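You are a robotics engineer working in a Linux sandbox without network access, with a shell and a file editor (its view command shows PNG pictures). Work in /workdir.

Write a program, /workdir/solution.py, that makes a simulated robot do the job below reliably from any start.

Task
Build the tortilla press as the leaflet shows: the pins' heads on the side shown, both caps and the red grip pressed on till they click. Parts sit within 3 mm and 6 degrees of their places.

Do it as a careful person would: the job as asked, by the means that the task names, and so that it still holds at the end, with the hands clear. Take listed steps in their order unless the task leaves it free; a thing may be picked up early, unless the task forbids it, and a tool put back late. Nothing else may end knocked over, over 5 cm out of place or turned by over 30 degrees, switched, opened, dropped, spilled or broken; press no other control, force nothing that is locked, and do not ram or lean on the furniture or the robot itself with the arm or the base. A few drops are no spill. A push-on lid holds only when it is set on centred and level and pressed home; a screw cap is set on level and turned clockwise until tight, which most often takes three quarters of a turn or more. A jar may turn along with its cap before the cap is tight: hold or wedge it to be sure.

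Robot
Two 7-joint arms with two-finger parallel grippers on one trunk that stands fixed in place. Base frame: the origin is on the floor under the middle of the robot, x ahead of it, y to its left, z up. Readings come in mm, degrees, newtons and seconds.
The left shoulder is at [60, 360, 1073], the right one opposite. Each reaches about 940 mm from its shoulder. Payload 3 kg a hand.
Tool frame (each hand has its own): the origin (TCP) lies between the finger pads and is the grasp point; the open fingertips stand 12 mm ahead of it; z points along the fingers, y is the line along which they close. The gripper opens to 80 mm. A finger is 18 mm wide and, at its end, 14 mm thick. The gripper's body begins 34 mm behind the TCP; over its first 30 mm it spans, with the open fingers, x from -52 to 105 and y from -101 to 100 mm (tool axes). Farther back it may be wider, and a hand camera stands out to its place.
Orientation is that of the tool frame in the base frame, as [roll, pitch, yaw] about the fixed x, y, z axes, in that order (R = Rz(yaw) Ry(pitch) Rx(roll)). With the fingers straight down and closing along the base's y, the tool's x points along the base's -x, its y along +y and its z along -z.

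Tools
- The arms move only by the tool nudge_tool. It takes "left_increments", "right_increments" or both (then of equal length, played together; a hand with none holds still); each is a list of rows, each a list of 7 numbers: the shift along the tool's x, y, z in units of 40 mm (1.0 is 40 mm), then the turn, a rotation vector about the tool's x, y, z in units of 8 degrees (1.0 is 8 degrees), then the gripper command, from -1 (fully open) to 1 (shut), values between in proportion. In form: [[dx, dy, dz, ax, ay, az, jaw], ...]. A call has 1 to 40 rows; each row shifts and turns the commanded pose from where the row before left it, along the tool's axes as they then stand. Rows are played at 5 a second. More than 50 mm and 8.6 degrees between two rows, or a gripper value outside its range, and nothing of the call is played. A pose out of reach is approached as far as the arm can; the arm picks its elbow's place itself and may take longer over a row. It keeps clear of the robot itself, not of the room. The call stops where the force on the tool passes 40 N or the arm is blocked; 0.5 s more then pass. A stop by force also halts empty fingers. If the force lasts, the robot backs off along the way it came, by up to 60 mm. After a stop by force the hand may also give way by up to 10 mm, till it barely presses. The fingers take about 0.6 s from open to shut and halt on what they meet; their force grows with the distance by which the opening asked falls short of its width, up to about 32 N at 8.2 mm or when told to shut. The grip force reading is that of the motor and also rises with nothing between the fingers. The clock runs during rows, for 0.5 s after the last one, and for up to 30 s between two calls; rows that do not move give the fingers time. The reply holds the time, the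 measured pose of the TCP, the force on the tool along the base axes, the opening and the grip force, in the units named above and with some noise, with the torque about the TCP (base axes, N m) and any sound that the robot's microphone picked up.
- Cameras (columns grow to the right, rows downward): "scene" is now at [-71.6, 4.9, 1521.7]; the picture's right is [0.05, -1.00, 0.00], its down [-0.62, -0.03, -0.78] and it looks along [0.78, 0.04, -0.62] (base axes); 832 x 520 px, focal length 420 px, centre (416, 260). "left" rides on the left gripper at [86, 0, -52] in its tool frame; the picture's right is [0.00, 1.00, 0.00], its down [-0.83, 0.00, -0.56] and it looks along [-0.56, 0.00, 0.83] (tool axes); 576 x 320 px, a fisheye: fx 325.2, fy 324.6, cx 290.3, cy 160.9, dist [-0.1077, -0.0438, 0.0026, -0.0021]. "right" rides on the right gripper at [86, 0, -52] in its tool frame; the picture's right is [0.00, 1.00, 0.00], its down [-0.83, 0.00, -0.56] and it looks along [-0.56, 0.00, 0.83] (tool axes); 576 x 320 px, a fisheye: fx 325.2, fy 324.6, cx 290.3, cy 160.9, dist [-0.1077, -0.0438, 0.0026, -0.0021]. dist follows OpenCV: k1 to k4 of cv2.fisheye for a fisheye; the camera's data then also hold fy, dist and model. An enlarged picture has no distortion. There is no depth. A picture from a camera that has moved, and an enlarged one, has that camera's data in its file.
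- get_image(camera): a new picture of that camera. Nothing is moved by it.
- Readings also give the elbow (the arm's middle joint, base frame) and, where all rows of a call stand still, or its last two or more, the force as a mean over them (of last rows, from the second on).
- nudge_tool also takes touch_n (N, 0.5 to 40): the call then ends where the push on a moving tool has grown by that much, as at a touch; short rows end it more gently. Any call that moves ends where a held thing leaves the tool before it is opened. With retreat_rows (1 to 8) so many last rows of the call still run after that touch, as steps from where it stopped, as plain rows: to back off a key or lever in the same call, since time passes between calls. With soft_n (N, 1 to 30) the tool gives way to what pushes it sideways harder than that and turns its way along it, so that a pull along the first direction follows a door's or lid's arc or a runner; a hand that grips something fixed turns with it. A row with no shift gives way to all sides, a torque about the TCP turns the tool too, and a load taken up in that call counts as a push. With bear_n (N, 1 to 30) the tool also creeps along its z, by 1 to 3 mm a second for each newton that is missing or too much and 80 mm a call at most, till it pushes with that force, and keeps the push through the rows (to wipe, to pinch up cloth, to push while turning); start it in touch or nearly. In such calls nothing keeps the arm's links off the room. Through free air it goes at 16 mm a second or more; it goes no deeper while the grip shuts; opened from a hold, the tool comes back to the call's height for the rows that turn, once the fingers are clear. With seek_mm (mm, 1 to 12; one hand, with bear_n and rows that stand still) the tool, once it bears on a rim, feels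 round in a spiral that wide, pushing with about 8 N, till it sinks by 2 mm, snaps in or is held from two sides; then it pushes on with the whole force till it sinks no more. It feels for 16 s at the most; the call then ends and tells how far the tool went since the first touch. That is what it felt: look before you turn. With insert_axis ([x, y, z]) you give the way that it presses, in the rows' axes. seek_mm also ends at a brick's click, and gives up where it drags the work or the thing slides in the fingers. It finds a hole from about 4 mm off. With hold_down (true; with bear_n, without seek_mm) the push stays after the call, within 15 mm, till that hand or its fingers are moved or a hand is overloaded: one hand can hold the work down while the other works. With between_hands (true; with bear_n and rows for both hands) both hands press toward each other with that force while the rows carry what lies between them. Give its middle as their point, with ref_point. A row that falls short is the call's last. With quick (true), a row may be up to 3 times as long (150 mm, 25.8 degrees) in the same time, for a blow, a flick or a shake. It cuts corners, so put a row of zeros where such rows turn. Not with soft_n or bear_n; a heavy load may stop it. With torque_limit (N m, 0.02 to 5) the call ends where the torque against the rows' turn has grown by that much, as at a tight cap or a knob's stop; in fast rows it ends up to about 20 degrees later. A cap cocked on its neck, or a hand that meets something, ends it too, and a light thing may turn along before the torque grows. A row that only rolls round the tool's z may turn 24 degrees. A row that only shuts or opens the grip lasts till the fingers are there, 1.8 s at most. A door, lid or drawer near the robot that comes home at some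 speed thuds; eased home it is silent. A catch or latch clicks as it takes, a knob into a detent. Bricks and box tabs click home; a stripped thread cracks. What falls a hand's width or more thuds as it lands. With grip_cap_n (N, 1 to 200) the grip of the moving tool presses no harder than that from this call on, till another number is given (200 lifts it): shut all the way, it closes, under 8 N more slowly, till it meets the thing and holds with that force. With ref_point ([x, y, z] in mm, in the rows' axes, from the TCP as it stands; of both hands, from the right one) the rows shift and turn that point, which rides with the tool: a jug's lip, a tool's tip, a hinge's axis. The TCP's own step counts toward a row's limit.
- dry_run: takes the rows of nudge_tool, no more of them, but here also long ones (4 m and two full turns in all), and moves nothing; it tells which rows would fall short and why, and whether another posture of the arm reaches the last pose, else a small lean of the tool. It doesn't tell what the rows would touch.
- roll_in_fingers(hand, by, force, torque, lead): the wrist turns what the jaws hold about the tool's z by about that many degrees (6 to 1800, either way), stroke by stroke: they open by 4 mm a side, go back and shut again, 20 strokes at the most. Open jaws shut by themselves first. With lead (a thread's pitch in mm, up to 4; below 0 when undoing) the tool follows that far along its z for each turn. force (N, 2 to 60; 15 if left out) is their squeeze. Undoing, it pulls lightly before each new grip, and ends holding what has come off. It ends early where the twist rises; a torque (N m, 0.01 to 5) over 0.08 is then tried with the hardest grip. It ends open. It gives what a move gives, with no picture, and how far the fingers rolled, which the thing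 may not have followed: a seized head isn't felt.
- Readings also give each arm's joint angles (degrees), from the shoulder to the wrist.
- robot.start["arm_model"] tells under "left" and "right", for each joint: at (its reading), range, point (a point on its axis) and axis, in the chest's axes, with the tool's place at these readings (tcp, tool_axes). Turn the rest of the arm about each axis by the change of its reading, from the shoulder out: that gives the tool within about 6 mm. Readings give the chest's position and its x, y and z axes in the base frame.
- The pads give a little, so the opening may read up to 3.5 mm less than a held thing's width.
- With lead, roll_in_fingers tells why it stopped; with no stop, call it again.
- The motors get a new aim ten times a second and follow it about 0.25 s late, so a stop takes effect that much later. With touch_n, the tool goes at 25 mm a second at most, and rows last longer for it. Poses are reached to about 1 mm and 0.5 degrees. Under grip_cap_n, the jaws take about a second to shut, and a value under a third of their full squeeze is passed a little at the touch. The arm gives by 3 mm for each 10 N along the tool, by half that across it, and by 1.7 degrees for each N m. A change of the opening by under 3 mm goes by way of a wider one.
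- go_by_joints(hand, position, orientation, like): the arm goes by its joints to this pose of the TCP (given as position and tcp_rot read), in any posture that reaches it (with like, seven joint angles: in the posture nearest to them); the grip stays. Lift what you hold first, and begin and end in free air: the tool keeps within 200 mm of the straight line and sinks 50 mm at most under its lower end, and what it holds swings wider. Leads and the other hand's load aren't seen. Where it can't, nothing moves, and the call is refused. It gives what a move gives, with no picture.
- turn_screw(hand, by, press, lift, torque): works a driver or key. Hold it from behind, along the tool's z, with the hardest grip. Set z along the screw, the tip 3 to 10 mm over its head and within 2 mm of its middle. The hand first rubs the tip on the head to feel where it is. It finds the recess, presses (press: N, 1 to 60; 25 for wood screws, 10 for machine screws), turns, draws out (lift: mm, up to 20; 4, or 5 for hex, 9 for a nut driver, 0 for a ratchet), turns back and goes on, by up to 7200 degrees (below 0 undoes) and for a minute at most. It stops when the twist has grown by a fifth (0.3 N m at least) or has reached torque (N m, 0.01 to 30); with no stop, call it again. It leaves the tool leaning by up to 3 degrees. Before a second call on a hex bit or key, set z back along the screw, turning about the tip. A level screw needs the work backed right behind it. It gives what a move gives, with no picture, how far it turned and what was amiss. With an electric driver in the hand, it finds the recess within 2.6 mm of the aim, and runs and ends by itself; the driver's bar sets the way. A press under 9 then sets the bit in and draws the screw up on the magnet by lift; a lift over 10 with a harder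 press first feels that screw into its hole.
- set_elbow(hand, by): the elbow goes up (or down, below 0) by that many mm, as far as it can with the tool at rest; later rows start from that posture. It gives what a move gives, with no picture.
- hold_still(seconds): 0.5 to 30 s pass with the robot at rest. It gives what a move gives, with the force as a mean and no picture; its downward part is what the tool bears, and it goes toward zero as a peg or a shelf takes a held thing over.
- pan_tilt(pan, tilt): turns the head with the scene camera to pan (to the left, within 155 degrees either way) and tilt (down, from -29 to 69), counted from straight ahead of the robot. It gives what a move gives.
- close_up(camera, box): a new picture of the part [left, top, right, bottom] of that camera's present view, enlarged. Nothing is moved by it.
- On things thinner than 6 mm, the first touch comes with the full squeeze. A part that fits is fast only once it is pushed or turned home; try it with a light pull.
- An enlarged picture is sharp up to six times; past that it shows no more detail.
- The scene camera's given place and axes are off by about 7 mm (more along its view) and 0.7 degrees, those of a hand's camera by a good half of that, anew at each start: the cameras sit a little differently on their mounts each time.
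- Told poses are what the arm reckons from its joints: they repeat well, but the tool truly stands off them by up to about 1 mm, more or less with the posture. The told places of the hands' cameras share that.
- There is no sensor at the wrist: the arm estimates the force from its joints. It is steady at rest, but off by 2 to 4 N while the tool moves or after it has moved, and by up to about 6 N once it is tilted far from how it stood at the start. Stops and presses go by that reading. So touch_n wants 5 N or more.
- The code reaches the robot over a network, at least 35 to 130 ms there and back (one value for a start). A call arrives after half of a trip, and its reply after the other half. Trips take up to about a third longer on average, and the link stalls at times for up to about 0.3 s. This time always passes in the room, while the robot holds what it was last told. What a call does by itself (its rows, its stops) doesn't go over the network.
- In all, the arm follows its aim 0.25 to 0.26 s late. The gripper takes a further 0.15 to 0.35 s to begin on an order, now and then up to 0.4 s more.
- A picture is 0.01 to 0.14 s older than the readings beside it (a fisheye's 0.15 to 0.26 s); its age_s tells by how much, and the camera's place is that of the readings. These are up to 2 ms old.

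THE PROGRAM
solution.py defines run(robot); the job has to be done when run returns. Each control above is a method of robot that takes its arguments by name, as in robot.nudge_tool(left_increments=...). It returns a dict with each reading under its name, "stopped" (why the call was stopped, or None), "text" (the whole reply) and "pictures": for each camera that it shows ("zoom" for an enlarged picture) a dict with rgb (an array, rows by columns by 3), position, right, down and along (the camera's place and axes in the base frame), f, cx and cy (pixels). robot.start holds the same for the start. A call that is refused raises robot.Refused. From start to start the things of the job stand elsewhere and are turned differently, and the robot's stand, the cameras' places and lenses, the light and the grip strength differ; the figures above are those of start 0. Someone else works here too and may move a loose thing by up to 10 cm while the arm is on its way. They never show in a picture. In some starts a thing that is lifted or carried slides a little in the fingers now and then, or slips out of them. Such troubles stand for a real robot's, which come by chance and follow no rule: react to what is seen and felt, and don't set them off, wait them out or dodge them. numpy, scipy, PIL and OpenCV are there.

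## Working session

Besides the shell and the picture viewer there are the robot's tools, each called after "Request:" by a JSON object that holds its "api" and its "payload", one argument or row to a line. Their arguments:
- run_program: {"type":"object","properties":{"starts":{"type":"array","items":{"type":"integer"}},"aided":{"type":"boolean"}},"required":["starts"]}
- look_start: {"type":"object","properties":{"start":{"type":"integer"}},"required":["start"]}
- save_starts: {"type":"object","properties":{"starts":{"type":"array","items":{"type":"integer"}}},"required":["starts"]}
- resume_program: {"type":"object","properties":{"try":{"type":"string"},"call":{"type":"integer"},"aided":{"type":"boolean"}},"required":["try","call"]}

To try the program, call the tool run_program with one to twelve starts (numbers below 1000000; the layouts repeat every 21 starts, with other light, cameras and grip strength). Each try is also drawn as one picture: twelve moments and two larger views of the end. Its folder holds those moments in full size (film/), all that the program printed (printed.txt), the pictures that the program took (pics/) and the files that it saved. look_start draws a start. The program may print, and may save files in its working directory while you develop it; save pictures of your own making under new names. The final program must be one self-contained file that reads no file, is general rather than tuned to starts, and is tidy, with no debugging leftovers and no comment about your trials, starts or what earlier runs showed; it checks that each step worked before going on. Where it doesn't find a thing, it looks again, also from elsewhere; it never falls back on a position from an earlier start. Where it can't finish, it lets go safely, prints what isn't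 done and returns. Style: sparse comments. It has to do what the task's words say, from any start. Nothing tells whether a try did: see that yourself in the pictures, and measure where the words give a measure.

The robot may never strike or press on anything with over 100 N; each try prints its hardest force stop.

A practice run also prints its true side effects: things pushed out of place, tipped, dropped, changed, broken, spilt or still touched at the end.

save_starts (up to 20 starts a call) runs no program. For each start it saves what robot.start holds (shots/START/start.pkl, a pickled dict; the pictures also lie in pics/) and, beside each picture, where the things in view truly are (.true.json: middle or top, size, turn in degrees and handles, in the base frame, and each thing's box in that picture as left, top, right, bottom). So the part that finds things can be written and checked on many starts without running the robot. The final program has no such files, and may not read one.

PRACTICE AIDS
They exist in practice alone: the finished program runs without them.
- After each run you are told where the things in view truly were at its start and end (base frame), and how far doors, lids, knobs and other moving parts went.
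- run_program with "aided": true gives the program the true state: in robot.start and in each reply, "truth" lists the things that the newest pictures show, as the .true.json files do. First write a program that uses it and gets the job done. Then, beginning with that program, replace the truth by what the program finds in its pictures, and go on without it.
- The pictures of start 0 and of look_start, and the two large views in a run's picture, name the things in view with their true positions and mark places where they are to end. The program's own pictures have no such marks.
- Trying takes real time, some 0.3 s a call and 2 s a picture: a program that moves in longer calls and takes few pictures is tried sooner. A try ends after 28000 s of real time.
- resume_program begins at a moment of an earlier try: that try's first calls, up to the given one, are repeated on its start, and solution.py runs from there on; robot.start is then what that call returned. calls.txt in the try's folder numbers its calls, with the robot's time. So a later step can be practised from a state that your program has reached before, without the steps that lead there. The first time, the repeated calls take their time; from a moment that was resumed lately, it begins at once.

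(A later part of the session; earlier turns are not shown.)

Request:
{"api": "run_program", "payload": {
  "starts": [115,116,117,118,119,120,121,122,123,124,125,126]
}}

```text
start 115: the program ran to its end; ended at 867 s after 463 calls; force stops 0; side effects: none; picture: runs/051_start115/film.png
truly, at the start (base frame, mm): press base middle [760.0, 12.0, 970.0], turned -1.0 degrees; top plate middle [642.0, 262.0, 940.0], turned 11.0 degrees; pressure block middle [595.0, 560.0, 930.0], turned 10.0 degrees; press lever middle [738.0, -133.0, 926.0], turned 179.0 degrees; pivot pin middle [734.0, -286.0, 930.0], turned 52.0 degrees; pivot pin middle [778.0, -320.0, 930.0], turned 52.0 degrees; lever grip middle [586.0, -199.0, 929.0], turned -167.0 degrees; pin cap middle [622.0, -255.0, 924.0], turned -34.0 degrees; pin cap middle [561.0, -321.0, 924.0], turned 13.0 degrees; tortilla press leaflet middle [879.0, 360.0, 1048.0], turned -90.0 degrees; pin rest middle [748.0, -314.0, 923.0], turned -128.0 degrees
truly, at the end (base frame, mm): press base middle [648.0, 54.0, 970.0], turned -2.0 degrees; top plate middle [630.0, 55.0, 973.0], turned -2.0 degrees; pressure block middle [702.0, 51.0, 983.0], turned 178.0 degrees; press lever middle [637.0, 55.0, 1009.0], turned -2.0 degrees; pivot pin middle [753.0, 47.0, 1008.0], turned -2.0 degrees; pivot pin middle [538.0, 54.0, 977.0], turned -2.0 degrees; lever grip middle [495.0, 61.0, 1009.0], turned -76.0 degrees; pin cap middle [755.0, 94.0, 1008.0], turned -2.0 degrees; pin cap middle [540.0, 101.0, 977.0], turned -2.0 degrees
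truly, parts that move: wrap drawer slides from 0 (shut) to 357 (open) mm: 0 at the start, 0 to 0 on the way, 0 at the end; baking tool drawer slides from 0 (shut) to 357 (open) mm: 0 at the start, 0 to 0 on the way, 0 at the end
Setback: the grip does not go in.
The press is built.

start 116: the program ran to its end; ended at 756 s after 377 calls; force stops 0; side effects: none; picture: runs/051_start116/film.png
truly, at the start (base frame, mm): press base middle [698.0, 74.0, 970.0], turned 170.0 degrees; top plate middle [657.0, 393.0, 940.0], turned 76.0 degrees; pressure block middle [676.0, 585.0, 930.0], turned -136.0 degrees; press lever middle [709.0, -60.0, 926.0], turned 180.0 degrees; pivot pin middle [835.0, -153.0, 930.0], turned 116.0 degrees; pivot pin middle [885.0, -128.0, 930.0], turned 116.0 degrees; lever grip middle [706.0, -154.0, 929.0], turned -153.0 degrees; pin cap middle [754.0, -224.0, 924.0], turned 19.0 degrees; pin cap middle [657.0, -281.0, 924.0], turned 33.0 degrees; tortilla press leaflet middle [878.0, 433.0, 1048.0], turned -91.0 degrees
truly, at the end (base frame, mm): press base middle [649.0, 124.0, 970.0], turned 0.0 degrees; top plate middle [631.0, 125.0, 973.0], turned 0.0 degrees; pressure block middle [703.0, 124.0, 983.0], turned 179.0 degrees; press lever middle [639.0, 125.0, 1009.0], turned -2.0 degrees; pivot pin middle [539.0, 121.0, 977.0], turned 0.0 degrees; pivot pin middle [754.0, 121.0, 1008.0], turned 0.0 degrees; lever grip middle [497.0, 125.0, 1009.0], turned 65.0 degrees; pin cap middle [539.0, 168.0, 977.0], turned 0.0 degrees; pin cap middle [755.0, 167.0, 1008.0], turned 0.0 degrees
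truly, parts that move: wrap drawer slides from 0 (shut) to 357 (open) mm: 0 at the start, 0 to 0 on the way, 0 at the end; baking tool drawer slides from 0 (shut) to 357 (open) mm: 0 at the start, 0 to 0 on the way, 0 at the end
The press is built.

start 117: the program ran to its end; ended at 796 s after 404 calls; force stops 0; side effects: none; picture: runs/051_start117/film.png
truly, at the start (base frame, mm): press base middle [756.0, 135.0, 970.0], turned -7.0 degrees; top plate middle [650.0, 454.0, 940.0], turned -98.0 degrees; pressure block middle [614.0, 660.0, 930.0], turned 48.0 degrees; press lever middle [740.0, -16.0, 926.0], turned 172.0 degrees; pivot pin middle [855.0, -113.0, 930.0], turned 80.0 degrees; pivot pin middle [910.0, -123.0, 930.0], turned 80.0 degrees; lever grip middle [645.0, -93.0, 929.0], turned -165.0 degrees; pin cap middle [724.0, -218.0, 924.0], turned 32.0 degrees; pin cap middle [679.0, -285.0, 924.0], turned -20.0 degrees; pin rest middle [881.0, -132.0, 923.0], turned -100.0 degrees; tortilla press leaflet middle [876.0, 466.0, 1048.0], turned -88.0 degrees
truly, at the end (base frame, mm): press base middle [655.0, 165.0, 970.0], turned -5.0 degrees; top plate middle [638.0, 167.0, 973.0], turned -5.0 degrees; pressure block middle [709.0, 161.0, 983.0], turned -5.0 degrees; press lever middle [646.0, 165.0, 1009.0], turned -11.0 degrees; pivot pin middle [546.0, 170.0, 977.0], turned 175.0 degrees; pivot pin middle [761.0, 153.0, 1008.0], turned -5.0 degrees; lever grip middle [504.0, 176.0, 1009.0], turned 52.0 degrees; pin cap middle [764.0, 200.0, 1008.0], turned -5.0 degrees; pin cap middle [550.0, 217.0, 977.0], turned -5.0 degrees; fridge door middle [351.0, -719.0, 1262.0], turned to 0.0 degrees (shut 0.0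, open 112.0)
truly, parts that move: fridge door turns from 0 (shut) to 112 (open) degrees: 0 at the start, 0 to 0 on the way, 0 at the end; wrap drawer slides from 0 (shut) to 357 (open) mm: 0 at the start, 0 to 0 on the way, 0 at the end; baking tool drawer slides from 0 (shut) to 357 (open) mm: 0 at the start, 0 to 0 on the way, 0 at the end
Setback: the left hand did not get to its place (stopped in row 33 (left hand): the held thing left the tool; the commanded pose is now the measured one).
Setback: the right hand did not get to its place (stopped in row 13 (right hand): the held thing left the tool; the commanded pose is now the measured one).
The press is built.

start 118: the program ran to its end; ended at 716 s after 385 calls; force stops 0; side effects: none; picture: runs/051_start118/film.png
truly, at the start (base frame, mm): press base middle [822.0, -21.0, 970.0], turned -6.0 degrees; top plate middle [765.0, 238.0, 940.0], turned -96.0 degrees; pressure block middle [740.0, 471.0, 930.0], turned -12.0 degrees; press lever middle [798.0, -172.0, 926.0], turned 177.0 degrees; pivot pin middle [783.0, -331.0, 930.0], turned 104.0 degrees; pivot pin middle [837.0, -318.0, 930.0], turned 104.0 degrees; lever grip middle [690.0, -240.0, 929.0], turned -166.0 degrees; pin cap middle [647.0, -298.0, 924.0], turned -22.0 degrees; pin cap middle [691.0, -409.0, 924.0], turned 10.0 degrees; pin rest middle [813.0, -338.0, 923.0], turned -76.0 degrees
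truly, at the end (base frame, mm): press base middle [741.0, 4.0, 970.0], turned -6.0 degrees; top plate middle [724.0, 6.0, 973.0], turned -6.0 degrees; pressure block middle [795.0, -2.0, 983.0], turned -7.0 degrees; press lever middle [731.0, 6.0, 1009.0], turned -7.0 degrees; pivot pin middle [845.0, -10.0, 1008.0], turned -6.0 degrees; pivot pin middle [632.0, 12.0, 977.0], turned 174.0 degrees; lever grip middle [589.0, 19.0, 1009.0], turned 57.0 degrees; pin cap middle [850.0, 36.0, 1008.0], turned -6.0 degrees; pin cap middle [637.0, 58.0, 977.0], turned -6.0 degrees
truly, parts that move: wrap drawer slides from 0 (shut) to 357 (open) mm: 0 at the start, 0 to 0 on the way, 0 at the end; baking tool drawer slides from 0 (shut) to 357 (open) mm: 0 at the start, 0 to 0 on the way, 0 at the end
The press is built.

start 119: the program ran to its end; ended at 785 s after 373 calls; force stops 0; side effects: none; picture: runs/051_start119/film.png
truly, at the start (base frame, mm): press base middle [775.0, 21.0, 970.0], turned 178.0 degrees; top plate middle [605.0, 257.0, 940.0], turned 99.0 degrees; pressure block middle [669.0, 452.0, 930.0], turned -158.0 degrees; press lever middle [797.0, -135.0, 926.0], turned 179.0 degrees; pivot pin middle [745.0, -284.0, 930.0], turned 52.0 degrees; pivot pin middle [789.0, -318.0, 930.0], turned 52.0 degrees; lever grip middle [572.0, -123.0, 929.0], turned -179.0 degrees; pin cap middle [637.0, -165.0, 924.0], turned 14.0 degrees; pin cap middle [631.0, -339.0, 924.0], turned 37.0 degrees; tortilla press leaflet middle [880.0, 374.0, 1048.0], turned -91.0 degrees; pin rest middle [758.0, -312.0, 923.0], turned -128.0 degrees
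truly, at the end (base frame, mm): press base middle [648.0, 55.0, 970.0], turned 3.0 degrees; top plate middle [631.0, 55.0, 973.0], turned 3.0 degrees; pressure block middle [702.0, 58.0, 983.0], turned -178.0 degrees; press lever middle [638.0, 55.0, 1009.0], turned 2.0 degrees; pivot pin middle [754.0, 58.0, 1008.0], turned 3.0 degrees; pivot pin middle [539.0, 46.0, 977.0], turned 3.0 degrees; lever grip middle [496.0, 47.0, 1009.0], turned -77.0 degrees; pin cap middle [751.0, 104.0, 1008.0], turned -177.0 degrees; pin cap middle [536.0, 93.0, 977.0], turned -177.0 degrees
truly, parts that move: wrap drawer slides from 0 (shut) to 357 (open) mm: 0 at the start, 0 to 0 on the way, 0 at the end; baking tool drawer slides from 0 (shut) to 357 (open) mm: 0 at the start, 0 to 0 on the way, 0 at the end
Setback: the left hand did not get to its place (stopped in row 9 (left hand): the held thing left the tool; the commanded pose is now the measured one).
Setback: the left hand did not get to its place (stopped in row 14 (left hand): the held thing left the tool; the commanded pose is now the measured one).
The press is built.

start 120: the program ran to its end; ended at 633 s after 329 calls; force stops 0; side effects: none; picture: runs/051_start120/film.png
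truly, at the start (base frame, mm): press base middle [755.0, 22.0, 970.0], turned 5.0 degrees; top plate middle [644.0, 267.0, 940.0], turned -69.0 degrees; pressure block middle [664.0, 503.0, 930.0], turned -172.0 degrees; press lever middle [759.0, -127.0, 926.0], turned 179.0 degrees; pivot pin middle [720.0, -308.0, 930.0], turned 102.0 degrees; pivot pin middle [774.0, -296.0, 930.0], turned 102.0 degrees; lever grip middle [617.0, -197.0, 929.0], turned 165.0 degrees; pin cap middle [621.0, -260.0, 924.0], turned -35.0 degrees; pin cap middle [573.0, -279.0, 924.0], turned -6.0 degrees; pin rest middle [750.0, -315.0, 923.0], turned -78.0 degrees; tortilla press leaflet middle [885.0, 365.0, 1048.0], turned -89.0 degrees
truly, at the end (base frame, mm): press base middle [649.0, 63.0, 970.0], turned -1.0 degrees; top plate middle [630.0, 64.0, 973.0], turned -1.0 degrees; pressure block middle [702.0, 61.0, 983.0], turned 179.0 degrees; press lever middle [638.0, 63.0, 1009.0], turned -4.0 degrees; pivot pin middle [754.0, 58.0, 1008.0], turned -1.0 degrees; pivot pin middle [539.0, 62.0, 977.0], turned -1.0 degrees; lever grip middle [496.0, 65.0, 1009.0], turned 34.0 degrees; pin cap middle [540.0, 109.0, 977.0], turned -1.0 degrees; pin cap middle [755.0, 104.0, 1008.0], turned -1.0 degrees
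truly, parts that move: wrap drawer slides from 0 (shut) to 357 (open) mm: 0 at the start, 0 to 0 on the way, 0 at the end; baking tool drawer slides from 0 (shut) to 357 (open) mm: 0 at the start, 0 to 0 on the way, 0 at the end
The press is built.

start 121: the program ran to its end; ended at 716 s after 383 calls; force stops 0; side effects: none; picture: runs/051_start121/film.png
truly, at the start (base frame, mm): press base middle [841.0, -30.0, 970.0], turned 2.0 degrees; top plate middle [615.0, 301.0, 940.0], turned -50.0 degrees; pressure block middle [554.0, 102.0, 930.0], turned -108.0 degrees; press lever middle [769.0, -169.0, 926.0], turned 178.0 degrees; pivot pin middle [790.0, -332.0, 930.0], turned 92.0 degrees; pivot pin middle [846.0, -331.0, 930.0], turned 92.0 degrees; lever grip middle [708.0, -234.0, 929.0], turned -167.0 degrees; pin cap middle [585.0, -290.0, 924.0], turned -28.0 degrees; pin cap middle [635.0, -344.0, 924.0], turned 16.0 degrees; tortilla press leaflet middle [870.0, 326.0, 1048.0], turned -92.0 degrees; pin rest middle [818.0, -345.0, 923.0], turned -88.0 degrees
truly, at the end (base frame, mm): press base middle [647.0, -32.0, 970.0], turned 0.0 degrees; top plate middle [629.0, -32.0, 973.0], turned 0.0 degrees; pressure block middle [700.0, -32.0, 983.0], turned 180.0 degrees; press lever middle [635.0, -32.0, 1009.0], turned -1.0 degrees; pivot pin middle [752.0, -35.0, 1008.0], turned 0.0 degrees; pivot pin middle [537.0, -35.0, 977.0], turned 0.0 degrees; lever grip middle [493.0, -33.0, 1009.0], turned 90.0 degrees; pin cap middle [752.0, 11.0, 1008.0], turned 0.0 degrees; pin cap middle [537.0, 11.0, 977.0], turned 0.0 degrees
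truly, parts that move: wrap drawer slides from 0 (shut) to 357 (open) mm: 0 at the start, 0 to 0 on the way, 0 at the end; baking tool drawer slides from 0 (shut) to 357 (open) mm: 0 at the start, 0 to 0 on the way, 0 at the end
Setback: the right hand did not get to its place (stopped in row 8 (right hand): the held thing left the tool; the commanded pose is now the measured one).
Setback: the left hand did not get to its place (stopped in row 21 (left hand): the held thing left the tool; the commanded pose is now the measured one).
Setback: the right hand did not get to its place (stopped in row 13 (right hand): the held thing left the tool; the commanded pose is now the measured one).
The press is built.

start 122: the program ran to its end; ended at 731 s after 389 calls; force stops 0; side effects: none; picture: runs/051_start122/film.png
truly, at the start (base frame, mm): press base middle [811.0, 135.0, 970.0], turned -2.0 degrees; top plate middle [616.0, 406.0, 940.0], turned -79.0 degrees; pressure block middle [708.0, 676.0, 930.0], turned -100.0 degrees; press lever middle [775.0, -26.0, 926.0], turned 176.0 degrees; pivot pin middle [803.0, -201.0, 930.0], turned 94.0 degrees; pivot pin middle [859.0, -197.0, 930.0], turned 94.0 degrees; lever grip middle [738.0, -112.0, 929.0], turned 166.0 degrees; pin cap middle [589.0, -54.0, 924.0], turned -25.0 degrees; pin cap middle [606.0, -107.0, 924.0], turned 18.0 degrees
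truly, at the end (base frame, mm): press base middle [648.0, 165.0, 970.0], turned 0.0 degrees; top plate middle [630.0, 166.0, 973.0], turned 0.0 degrees; pressure block middle [702.0, 166.0, 983.0], turned 180.0 degrees; press lever middle [638.0, 166.0, 1009.0], turned 0.0 degrees; pivot pin middle [539.0, 162.0, 977.0], turned 0.0 degrees; pivot pin middle [753.0, 162.0, 1008.0], turned 0.0 degrees; lever grip middle [496.0, 166.0, 1009.0], turned 79.0 degrees; pin cap middle [539.0, 209.0, 977.0], turned 0.0 degrees; pin cap middle [754.0, 208.0, 1008.0], turned 0.0 degrees; fridge door middle [351.0, -719.0, 1262.0], turned to 0.0 degrees (shut 0.0, open 112.0)
truly, parts that move: fridge door turns from 0 (shut) to 112 (open) degrees: 0 at the start, 0 to 0 on the way, 0 at the end; wrap drawer slides from 0 (shut) to 357 (open) mm: 0 at the start, 0 to 0 on the way, 0 at the end; baking tool drawer slides from 0 (shut) to 357 (open) mm: 0 at the start, 0 to 0 on the way, 0 at the end
Setback: the left hand did not get to its place (stopped in row 7 (left hand): the held thing left the tool; the commanded pose is now the measured one).
Setback: the right hand did not get to its place (stopped in row 9 (right hand): the held thing left the tool; the commanded pose is now the measured one).
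The press is built.

start 123: the program ran to its end; ended at 856 s after 499 calls; force stops 0; side effects: none; picture: runs/051_start123/film.png
truly, at the start (base frame, mm): press base middle [808.0, -21.0, 970.0], turned -6.0 degrees; top plate middle [650.0, 270.0, 940.0], turned 169.0 degrees; pressure block middle [704.0, 480.0, 930.0], turned -26.0 degrees; press lever middle [728.0, -166.0, 926.0], turned 177.0 degrees; pivot pin middle [719.0, -369.0, 930.0], turned 127.0 degrees; pivot pin middle [763.0, -335.0, 930.0], turned 127.0 degrees; lever grip middle [595.0, -254.0, 929.0], turned -178.0 degrees; pin cap middle [611.0, -298.0, 924.0], turned -18.0 degrees; pin cap middle [629.0, -417.0, 924.0], turned -10.0 degrees
truly, at the end (base frame, mm): press base middle [648.0, 17.0, 970.0], turned -2.0 degrees; top plate middle [630.0, 18.0, 973.0], turned -2.0 degrees; pressure block middle [701.0, 16.0, 983.0], turned 178.0 degrees; press lever middle [637.0, 19.0, 1009.0], turned 0.0 degrees; pivot pin middle [753.0, 10.0, 1008.0], turned -2.0 degrees; pivot pin middle [538.0, 17.0, 977.0], turned -2.0 degrees; lever grip middle [495.0, 24.0, 1009.0], turned -55.0 degrees; pin cap middle [755.0, 57.0, 1008.0], turned -2.0 degrees; pin cap middle [540.0, 64.0, 977.0], turned -2.0 degrees
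truly, parts that move: wrap drawer slides from 0 (shut) to 357 (open) mm: 0 at the start, 0 to 0 on the way, 0 at the end; baking tool drawer slides from 0 (shut) to 357 (open) mm: 0 at the start, 0 to 0 on the way, 0 at the end
Setback: the base is not where it was.
Setback: the plate is held badly.
Setback: the plate is held badly.
The press is built.

start 124: the program ran to its end; ended at 646 s after 324 calls; force stops 0; side effects: none; picture: runs/051_start124/film.png
truly, at the start (base frame, mm): press base middle [768.0, 24.0, 970.0], turned 3.0 degrees; top plate middle [643.0, 291.0, 940.0], turned -89.0 degrees; pressure block middle [641.0, 530.0, 930.0], turned -176.0 degrees; press lever middle [714.0, -117.0, 926.0], turned 175.0 degrees; pivot pin middle [830.0, -298.0, 930.0], turned 98.0 degrees; pivot pin middle [885.0, -290.0, 930.0], turned 98.0 degrees; lever grip middle [707.0, -221.0, 929.0], turned 155.0 degrees; pin cap middle [542.0, -250.0, 924.0], turned 34.0 degrees; pin cap middle [619.0, -281.0, 924.0], turned -12.0 degrees; tortilla press leaflet middle [856.0, 382.0, 1048.0], turned -88.0 degrees
truly, at the end (base frame, mm): press base middle [649.0, 68.0, 970.0], turned -3.0 degrees; top plate middle [632.0, 69.0, 973.0], turned -3.0 degrees; pressure block middle [703.0, 65.0, 983.0], turned -3.0 degrees; press lever middle [639.0, 68.0, 1009.0], turned -7.0 degrees; pivot pin middle [540.0, 70.0, 977.0], turned -2.0 degrees; pivot pin middle [755.0, 60.0, 1008.0], turned -3.0 degrees; lever grip middle [497.0, 74.0, 1009.0], turned -74.0 degrees; pin cap middle [542.0, 116.0, 977.0], turned -3.0 degrees; pin cap middle [757.0, 107.0, 1008.0], turned -3.0 degrees
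truly, parts that move: wrap drawer slides from 0 (shut) to 357 (open) mm: 0 at the start, 0 to 0 on the way, 0 at the end; baking tool drawer slides from 0 (shut) to 357 (open) mm: 0 at the start, 0 to 0 on the way, 0 at the end
The press is built.

start 125: the program ran to its end; ended at 721 s after 380 calls; force stops 0; side effects: none; picture: runs/051_start125/film.png
truly, at the start (base frame, mm): press base middle [810.0, 34.0, 970.0], turned 2.0 degrees; top plate middle [634.0, 273.0, 940.0], turned 21.0 degrees; pressure block middle [570.0, 541.0, 930.0], turned 66.0 degrees; press lever middle [719.0, -99.0, 926.0], turned 178.0 degrees; pivot pin middle [712.0, -266.0, 930.0], turned 72.0 degrees; pivot pin middle [765.0, -284.0, 930.0], turned 72.0 degrees; lever grip middle [582.0, -195.0, 929.0], turned 166.0 degrees; pin cap middle [599.0, -277.0, 924.0], turned 19.0 degrees; pin cap middle [670.0, -374.0, 924.0], turned 14.0 degrees; tortilla press leaflet middle [881.0, 377.0, 1048.0], turned -90.0 degrees; pin rest middle [734.0, -288.0, 923.0], turned -108.0 degrees
truly, at the end (base frame, mm): press base middle [642.0, 76.0, 970.0], turned -7.0 degrees; top plate middle [625.0, 79.0, 973.0], turned -7.0 degrees; pressure block middle [696.0, 70.0, 983.0], turned -8.0 degrees; press lever middle [632.0, 78.0, 1009.0], turned -9.0 degrees; pivot pin middle [746.0, 61.0, 1008.0], turned -7.0 degrees; pivot pin middle [534.0, 86.0, 977.0], turned -6.0 degrees; lever grip middle [491.0, 94.0, 1009.0], turned 53.0 degrees; pin cap middle [538.0, 132.0, 977.0], turned -6.0 degrees; pin cap middle [751.0, 107.0, 1008.0], turned -7.0 degrees
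truly, parts that move: wrap drawer slides from 0 (shut) to 357 (open) mm: 0 at the start, 0 to 0 on the way, 0 at the end; baking tool drawer slides from 0 (shut) to 357 (open) mm: 0 at the start, 0 to 0 on the way, 0 at the end
Setback: the right hand did not get to its place (stopped in row 17 (right hand): the held thing left the tool; the commanded pose is now the measured one).
The press is built.

start 126: the program ran to its end; ended at 846 s after 453 calls; force stops 0; side effects: none; picture: runs/051_start126/film.png
truly, at the start (base frame, mm): press base middle [703.0, -32.0, 970.0], turned 178.0 degrees; top plate middle [627.0, 227.0, 940.0], turned -2.0 degrees; pressure block middle [666.0, 412.0, 930.0], turned 157.0 degrees; press lever middle [718.0, -171.0, 926.0], turned -174.0 degrees; pivot pin middle [788.0, -319.0, 930.0], turned 62.0 degrees; pivot pin middle [838.0, -345.0, 930.0], turned 62.0 degrees; lever grip middle [742.0, -232.0, 929.0], turned -178.0 degrees; pin cap middle [580.0, -319.0, 924.0], turned -16.0 degrees; pin cap middle [551.0, -361.0, 924.0], turned 18.0 degrees; tortilla press leaflet middle [882.0, 303.0, 1048.0], turned -90.0 degrees; pin rest middle [807.0, -344.0, 923.0], turned -118.0 degrees
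truly, at the end (base frame, mm): press base middle [643.0, 29.0, 970.0], turned 3.0 degrees; top plate middle [626.0, 28.0, 973.0], turned 3.0 degrees; pressure block middle [697.0, 31.0, 983.0], turned 2.0 degrees; press lever middle [633.0, 29.0, 1009.0], turned 5.0 degrees; pivot pin middle [749.0, 32.0, 1008.0], turned 3.0 degrees; pivot pin middle [535.0, 20.0, 977.0], turned 3.0 degrees; lever grip middle [491.0, 20.0, 1009.0], turned -55.0 degrees; pin cap middle [746.0, 78.0, 1008.0], turned 3.0 degrees; pin cap middle [533.0, 66.0, 977.0], turned 3.0 degrees
truly, parts that move: wrap drawer slides from 0 (shut) to 357 (open) mm: 0 at the start, 0 to 0 on the way, 0 at the end; baking tool drawer slides from 0 (shut) to 357 (open) mm: 0 at the start, 0 to 0 on the way, 0 at the end
Setback: the block is not where it was.
Setback: the left hand did not get to its place (stopped in row 10 (left hand): the held thing left the tool; the commanded pose is now the measured one).
Setback: the left hand did not get to its place (stopped in row 10 (left hand): the held thing left the tool; the commanded pose is now the measured one).
Setback: the left hand did not get to its place (stopped in row 15 (left hand): the held thing left the tool; the commanded pose is now the measured one).
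The press is built.
```

```bash
cd /workdir && ls runs/051_start115 runs/051_start115/film | head -40; cat > chk.py <<'E'
import re,sys,numpy as np
NOM={'plate':[(-17.8,0,973)],'block':[(53.8,0,983)],'lever':[(-10.8,0,1009)],'grip':[(-152.3,0,1009)],'pin':[(-109.2,-2.7,977),(105.2,-2.7,1008)],'cap':[(-109.2,43.6,977),(105.2,43.6,1008)]}
for line in open(sys.argv[1]):
    name,rest=line.split(':',1)
    it=[(m[0].split()[-1],np.array(eval(m[1])),float(m[2])) for m in re.findall(r'([a-z ]+) middle (\[.*?\]), turned (-?[\d.]+)',rest)]
    b=next(i for i in it if i[0]=='base')
    def errs(a,items):
        c,s=np.cos(np.radians(a)),np.sin(np.radians(a)); out=[]
        for k,p,y in items:
            if k in NOM:
                d=p-b[1]; q=np.array([c*d[0]+s*d[1],-s*d[0]+c*d[1],p[2]])
                out.append((k,min(np.linalg.norm(q-n) for n in NOM[k]),(y-a+90)%180-90))
        return out
    a=min(b[2]+np.linspace(-.5,.5,21),key=lambda a:sum(e[1]**2 for e in errs(a,[i for i in it if i[0] in('pin','cap')])))
    E=errs(a,it)
    print(name,len(E),' '.join(f'{k} {e:.1f}'+(f'/{y:.0f}°' if k in('plate','block') else '') for k,e,y in E),'| max %.1f'%max(e for _,e,_ in E))
E
cat > t051.txt <<'E'
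115: press base middle [648.0, 54.0, 970.0], turned -2.0 degrees; top plate middle [630.0, 55.0, 973.0], turned -2.0 degrees; pressure block middle [702.0, 51.0, 983.0], turned 178.0 degrees; press lever middle [637.0, 55.0, 1009.0], turned -2.0 degrees; pivot pin middle [753.0, 47.0, 1008.0], turned -2.0 degrees; pivot pin middle [538.0, 54.0, 977.0], turned -2.0 degrees; lever grip middle [495.0, 61.0, 1009.0], turned -76.0 degrees; pin cap middle [755.0, 94.0, 1008.0], turned -2.0 degrees; pin cap middle [540.0, 101.0, 977.0], turned -2.0 degrees
116: press base middle [649.0, 124.0, 970.0], turned 0.0 degrees; top plate middle [631.0, 125.0, 973.0], turned 0.0 degrees; pressure block middle [703.0, 124.0, 983.0], turned 179.0 degrees; press lever middle [639.0, 125.0, 1009.0], turned -2.0 degrees; pivot pin middle [539.0, 121.0, 977.0], turned 0.0 degrees; pivot pin middle [754.0, 121.0, 1008.0], turned 0.0 degrees; lever grip middle [497.0, 125.0, 1009.0], turned 65.0 degrees; pin cap middle [539.0, 168.0, 977.0], turned 0.0 degrees; pin cap middle [755.0, 167.0, 1008.0], turned 0.0 degrees
117: press base middle [655.0, 165.0, 970.0], turned -5.0 degrees; top plate middle [638.0, 167.0, 973.0], turned -5.0 degrees; pressure block middle [709.0, 161.0, 983.0], turned -5.0 degrees; press lever middle [646.0, 165.0, 1009.0], turned -11.0 degrees; pivot pin middle [546.0, 170.0, 977.0], turned 175.0 degrees; pivot pin middle [761.0, 153.0, 1008.0], turned -5.0 degrees; lever grip middle [504.0, 176.0, 1009.0], turned 52.0 degrees; pin cap middle [764.0, 200.0, 1008.0], turned -5.0 degrees; pin cap middle [550.0, 217.0, 977.0], turned -5.0 degrees
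118: press base middle [741.0, 4.0, 970.0], turned -6.0 degrees; top plate middle [724.0, 6.0, 973.0], turned -6.0 degrees; pressure block middle [795.0, -2.0, 983.0], turned -7.0 degrees; press lever middle [731.0, 6.0, 1009.0], turned -7.0 degrees; pivot pin middle [845.0, -10.0, 1008.0], turned -6.0 degrees; pivot pin middle [632.0, 12.0, 977.0], turned 174.0 degrees; lever grip middle [589.0, 19.0, 1009.0], turned 57.0 degrees; pin cap middle [850.0, 36.0, 1008.0], turned -6.0 degrees; pin cap middle [637.0, 58.0, 977.0], turned -6.0 degrees
119: press base middle [648.0, 55.0, 970.0], turned 3.0 degrees; top plate middle [631.0, 55.0, 973.0], turned 3.0 degrees; pressure block middle [702.0, 58.0, 983.0], turned -178.0 degrees; press lever middle [638.0, 55.0, 1009.0], turned 2.0 degrees; pivot pin middle [754.0, 58.0, 1008.0], turned 3.0 degrees; pivot pin middle [539.0, 46.0, 977.0], turned 3.0 degrees; lever grip middle [496.0, 47.0, 1009.0], turned -77.0 degrees; pin cap middle [751.0, 104.0, 1008.0], turned -177.0 degrees; pin cap middle [536.0, 93.0, 977.0], turned -177.0 degrees
120: press base middle [649.0, 63.0, 970.0], turned -1.0 degrees; top plate middle [630.0, 64.0, 973.0], turned -1.0 degrees; pressure block middle [702.0, 61.0, 983.0], turned 179.0 degrees; press lever middle [638.0, 63.0, 1009.0], turned -4.0 degrees; pivot pin middle [754.0, 58.0, 1008.0], turned -1.0 degrees; pivot pin middle [539.0, 62.0, 977.0], turned -1.0 degrees; lever grip middle [496.0, 65.0, 1009.0], turned 34.0 degrees; pin cap middle [540.0, 109.0, 977.0], turned -1.0 degrees; pin cap middle [755.0, 104.0, 1008.0], turned -1.0 degrees
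121: press base middle [647.0, -32.0, 970.0], turned 0.0 degrees; top plate middle [629.0, -32.0, 973.0], turned 0.0 degrees; pressure block middle [700.0, -32.0, 983.0], turned 180.0 degrees; press lever middle [635.0, -32.0, 1009.0], turned -1.0 degrees; pivot pin middle [752.0, -35.0, 1008.0], turned 0.0 degrees; pivot pin middle [537.0, -35.0, 977.0], turned 0.0 degrees; lever grip middle [493.0, -33.0, 1009.0], turned 90.0 degrees; pin cap middle [752.0, 11.0, 1008.0], turned 0.0 degrees; pin cap middle [537.0, 11.0, 977.0], turned 0.0 degrees
122: press base middle [648.0, 165.0, 970.0], turned 0.0 degrees; top plate middle [630.0, 166.0, 973.0], turned 0.0 degrees; pressure block middle [702.0, 166.0, 983.0], turned 180.0 degrees; press lever middle [638.0, 166.0, 1009.0], turned 0.0 degrees; pivot pin middle [539.0, 162.0, 977.0], turned 0.0 degrees; pivot pin middle [753.0, 162.0, 1008.0], turned 0.0 degrees; lever grip middle [496.0, 166.0, 1009.0], turned 79.0 degrees; pin cap middle [539.0, 209.0, 977.0], turned 0.0 degrees; pin cap middle [754.0, 208.0, 1008.0], turned 0.0 degrees
123: press base middle [648.0, 17.0, 970.0], turned -2.0 degrees; top plate middle [630.0, 18.0, 973.0], turned -2.0 degrees; pressure block middle [701.0, 16.0, 983.0], turned 178.0 degrees; press lever middle [637.0, 19.0, 1009.0], turned 0.0 degrees; pivot pin middle [753.0, 10.0, 1008.0], turned -2.0 degrees; pivot pin middle [538.0, 17.0, 977.0], turned -2.0 degrees; lever grip middle [495.0, 24.0, 1009.0], turned -55.0 degrees; pin cap middle [755.0, 57.0, 1008.0], turned -2.0 degrees; pin cap middle [540.0, 64.0, 977.0], turned -2.0 degrees
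124: press base middle [649.0, 68.0, 970.0], turned -3.0 degrees; top plate middle [632.0, 69.0, 973.0], turned -3.0 degrees; pressure block middle [703.0, 65.0, 983.0], turned -3.0 degrees; press lever middle [639.0, 68.0, 1009.0], turned -7.0 degrees; pivot pin middle [540.0, 70.0, 977.0], turned -2.0 degrees; pivot pin middle [755.0, 60.0, 1008.0], turned -3.0 degrees; lever grip middle [497.0, 74.0, 1009.0], turned -74.0 degrees; pin cap middle [542.0, 116.0, 977.0], turned -3.0 degrees; pin cap middle [757.0, 107.0, 1008.0], turned -3.0 degrees
125: press base middle [642.0, 76.0, 970.0], turned -7.0 degrees; top plate middle [625.0, 79.0, 973.0], turned -7.0 degrees; pressure block middle [696.0, 70.0, 983.0], turned -8.0 degrees; press lever middle [632.0, 78.0, 1009.0], turned -9.0 degrees; pivot pin middle [746.0, 61.0, 1008.0], turned -7.0 degrees; pivot pin middle [534.0, 86.0, 977.0], turned -6.0 degrees; lever grip middle [491.0, 94.0, 1009.0], turned 53.0 degrees; pin cap middle [538.0, 132.0, 977.0], turned -6.0 degrees; pin cap middle [751.0, 107.0, 1008.0], turned -7.0 degrees
126: press base middle [643.0, 29.0, 970.0], turned 3.0 degrees; top plate middle [626.0, 28.0, 973.0], turned 3.0 degrees; pressure block middle [697.0, 31.0, 983.0], turned 2.0 degrees; press lever middle [633.0, 29.0, 1009.0], turned 5.0 degrees; pivot pin middle [749.0, 32.0, 1008.0], turned 3.0 degrees; pivot pin middle [535.0, 20.0, 977.0], turned 3.0 degrees; lever grip middle [491.0, 20.0, 1009.0], turned -55.0 degrees; pin cap middle [746.0, 78.0, 1008.0], turned 3.0 degrees; pin cap middle [533.0, 66.0, 977.0], turned 3.0 degrees
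E
python3 chk.py t051.txt
```

```text
runs/051_start115:
calls.txt
film
film.png
pics
printed.txt
solution.py

runs/051_start115/film:
00_0s.png
01_29s.png
02_78s.png
03_112s.png
04_141s.png
05_217s.png
06_272s.png
07_383s.png
08_477s.png
09_595s.png
10_782s.png
11_867s.png
115 8 plate 0.5/-0° block 1.3/-0° lever 0.7 pin 0.9 pin 1.1 grip 2.2 cap 0.5 cap 0.3 | max 2.2
116 8 plate 1.0/0° block 0.2/-1° lever 1.3 pin 0.9 pin 0.2 grip 0.8 cap 0.9 cap 0.8 | max 1.3
117 8 plate 0.9/-0° block 0.5/-0° lever 2.0 pin 1.1 pin 1.6 grip 1.5 cap 0.6 cap 0.4 | max 2.0
118 8 plate 0.7/-0° block 0.7/-1° lever 1.2 pin 0.6 pin 0.5 grip 0.8 cap 0.6 cap 0.6 | max 1.2
119 8 plate 1.2/-0° block 0.3/-1° lever 1.0 pin 0.8 pin 0.4 grip 0.2 cap 0.4 cap 0.7 | max 1.2
120 8 plate 1.4/0° block 1.2/0° lever 0.3 pin 0.2 pin 0.9 grip 1.3 cap 0.7 cap 0.5 | max 1.4
121 8 plate 0.2/-0° block 0.8/-0° lever 1.2 pin 0.4 pin 0.8 grip 1.9 cap 0.7 cap 0.9 | max 1.9
122 8 plate 1.0/0° block 1.2/0° lever 1.3 pin 0.6 pin 0.2 grip 0.7 cap 0.1 cap 0.8 | max 1.3
123 8 plate 0.5/-0° block 1.1/-0° lever 1.7 pin 0.9 pin 1.1 grip 2.2 cap 0.5 cap 0.3 | max 2.2
124 8 plate 0.8/-0° block 0.6/-0° lever 0.9 pin 0.3 pin 1.2 grip 0.9 cap 0.5 cap 1.0 | max 1.2
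125 8 plate 1.2/-0° block 0.6/-1° lever 1.0 pin 0.2 pin 0.8 grip 0.5 cap 0.6 cap 0.6 | max 1.2
126 8 plate 0.8/-0° block 1.0/-1° lever 1.0 pin 0.8 pin 0.9 grip 0.6 cap 0.5 cap 1.5 | max 1.5
```

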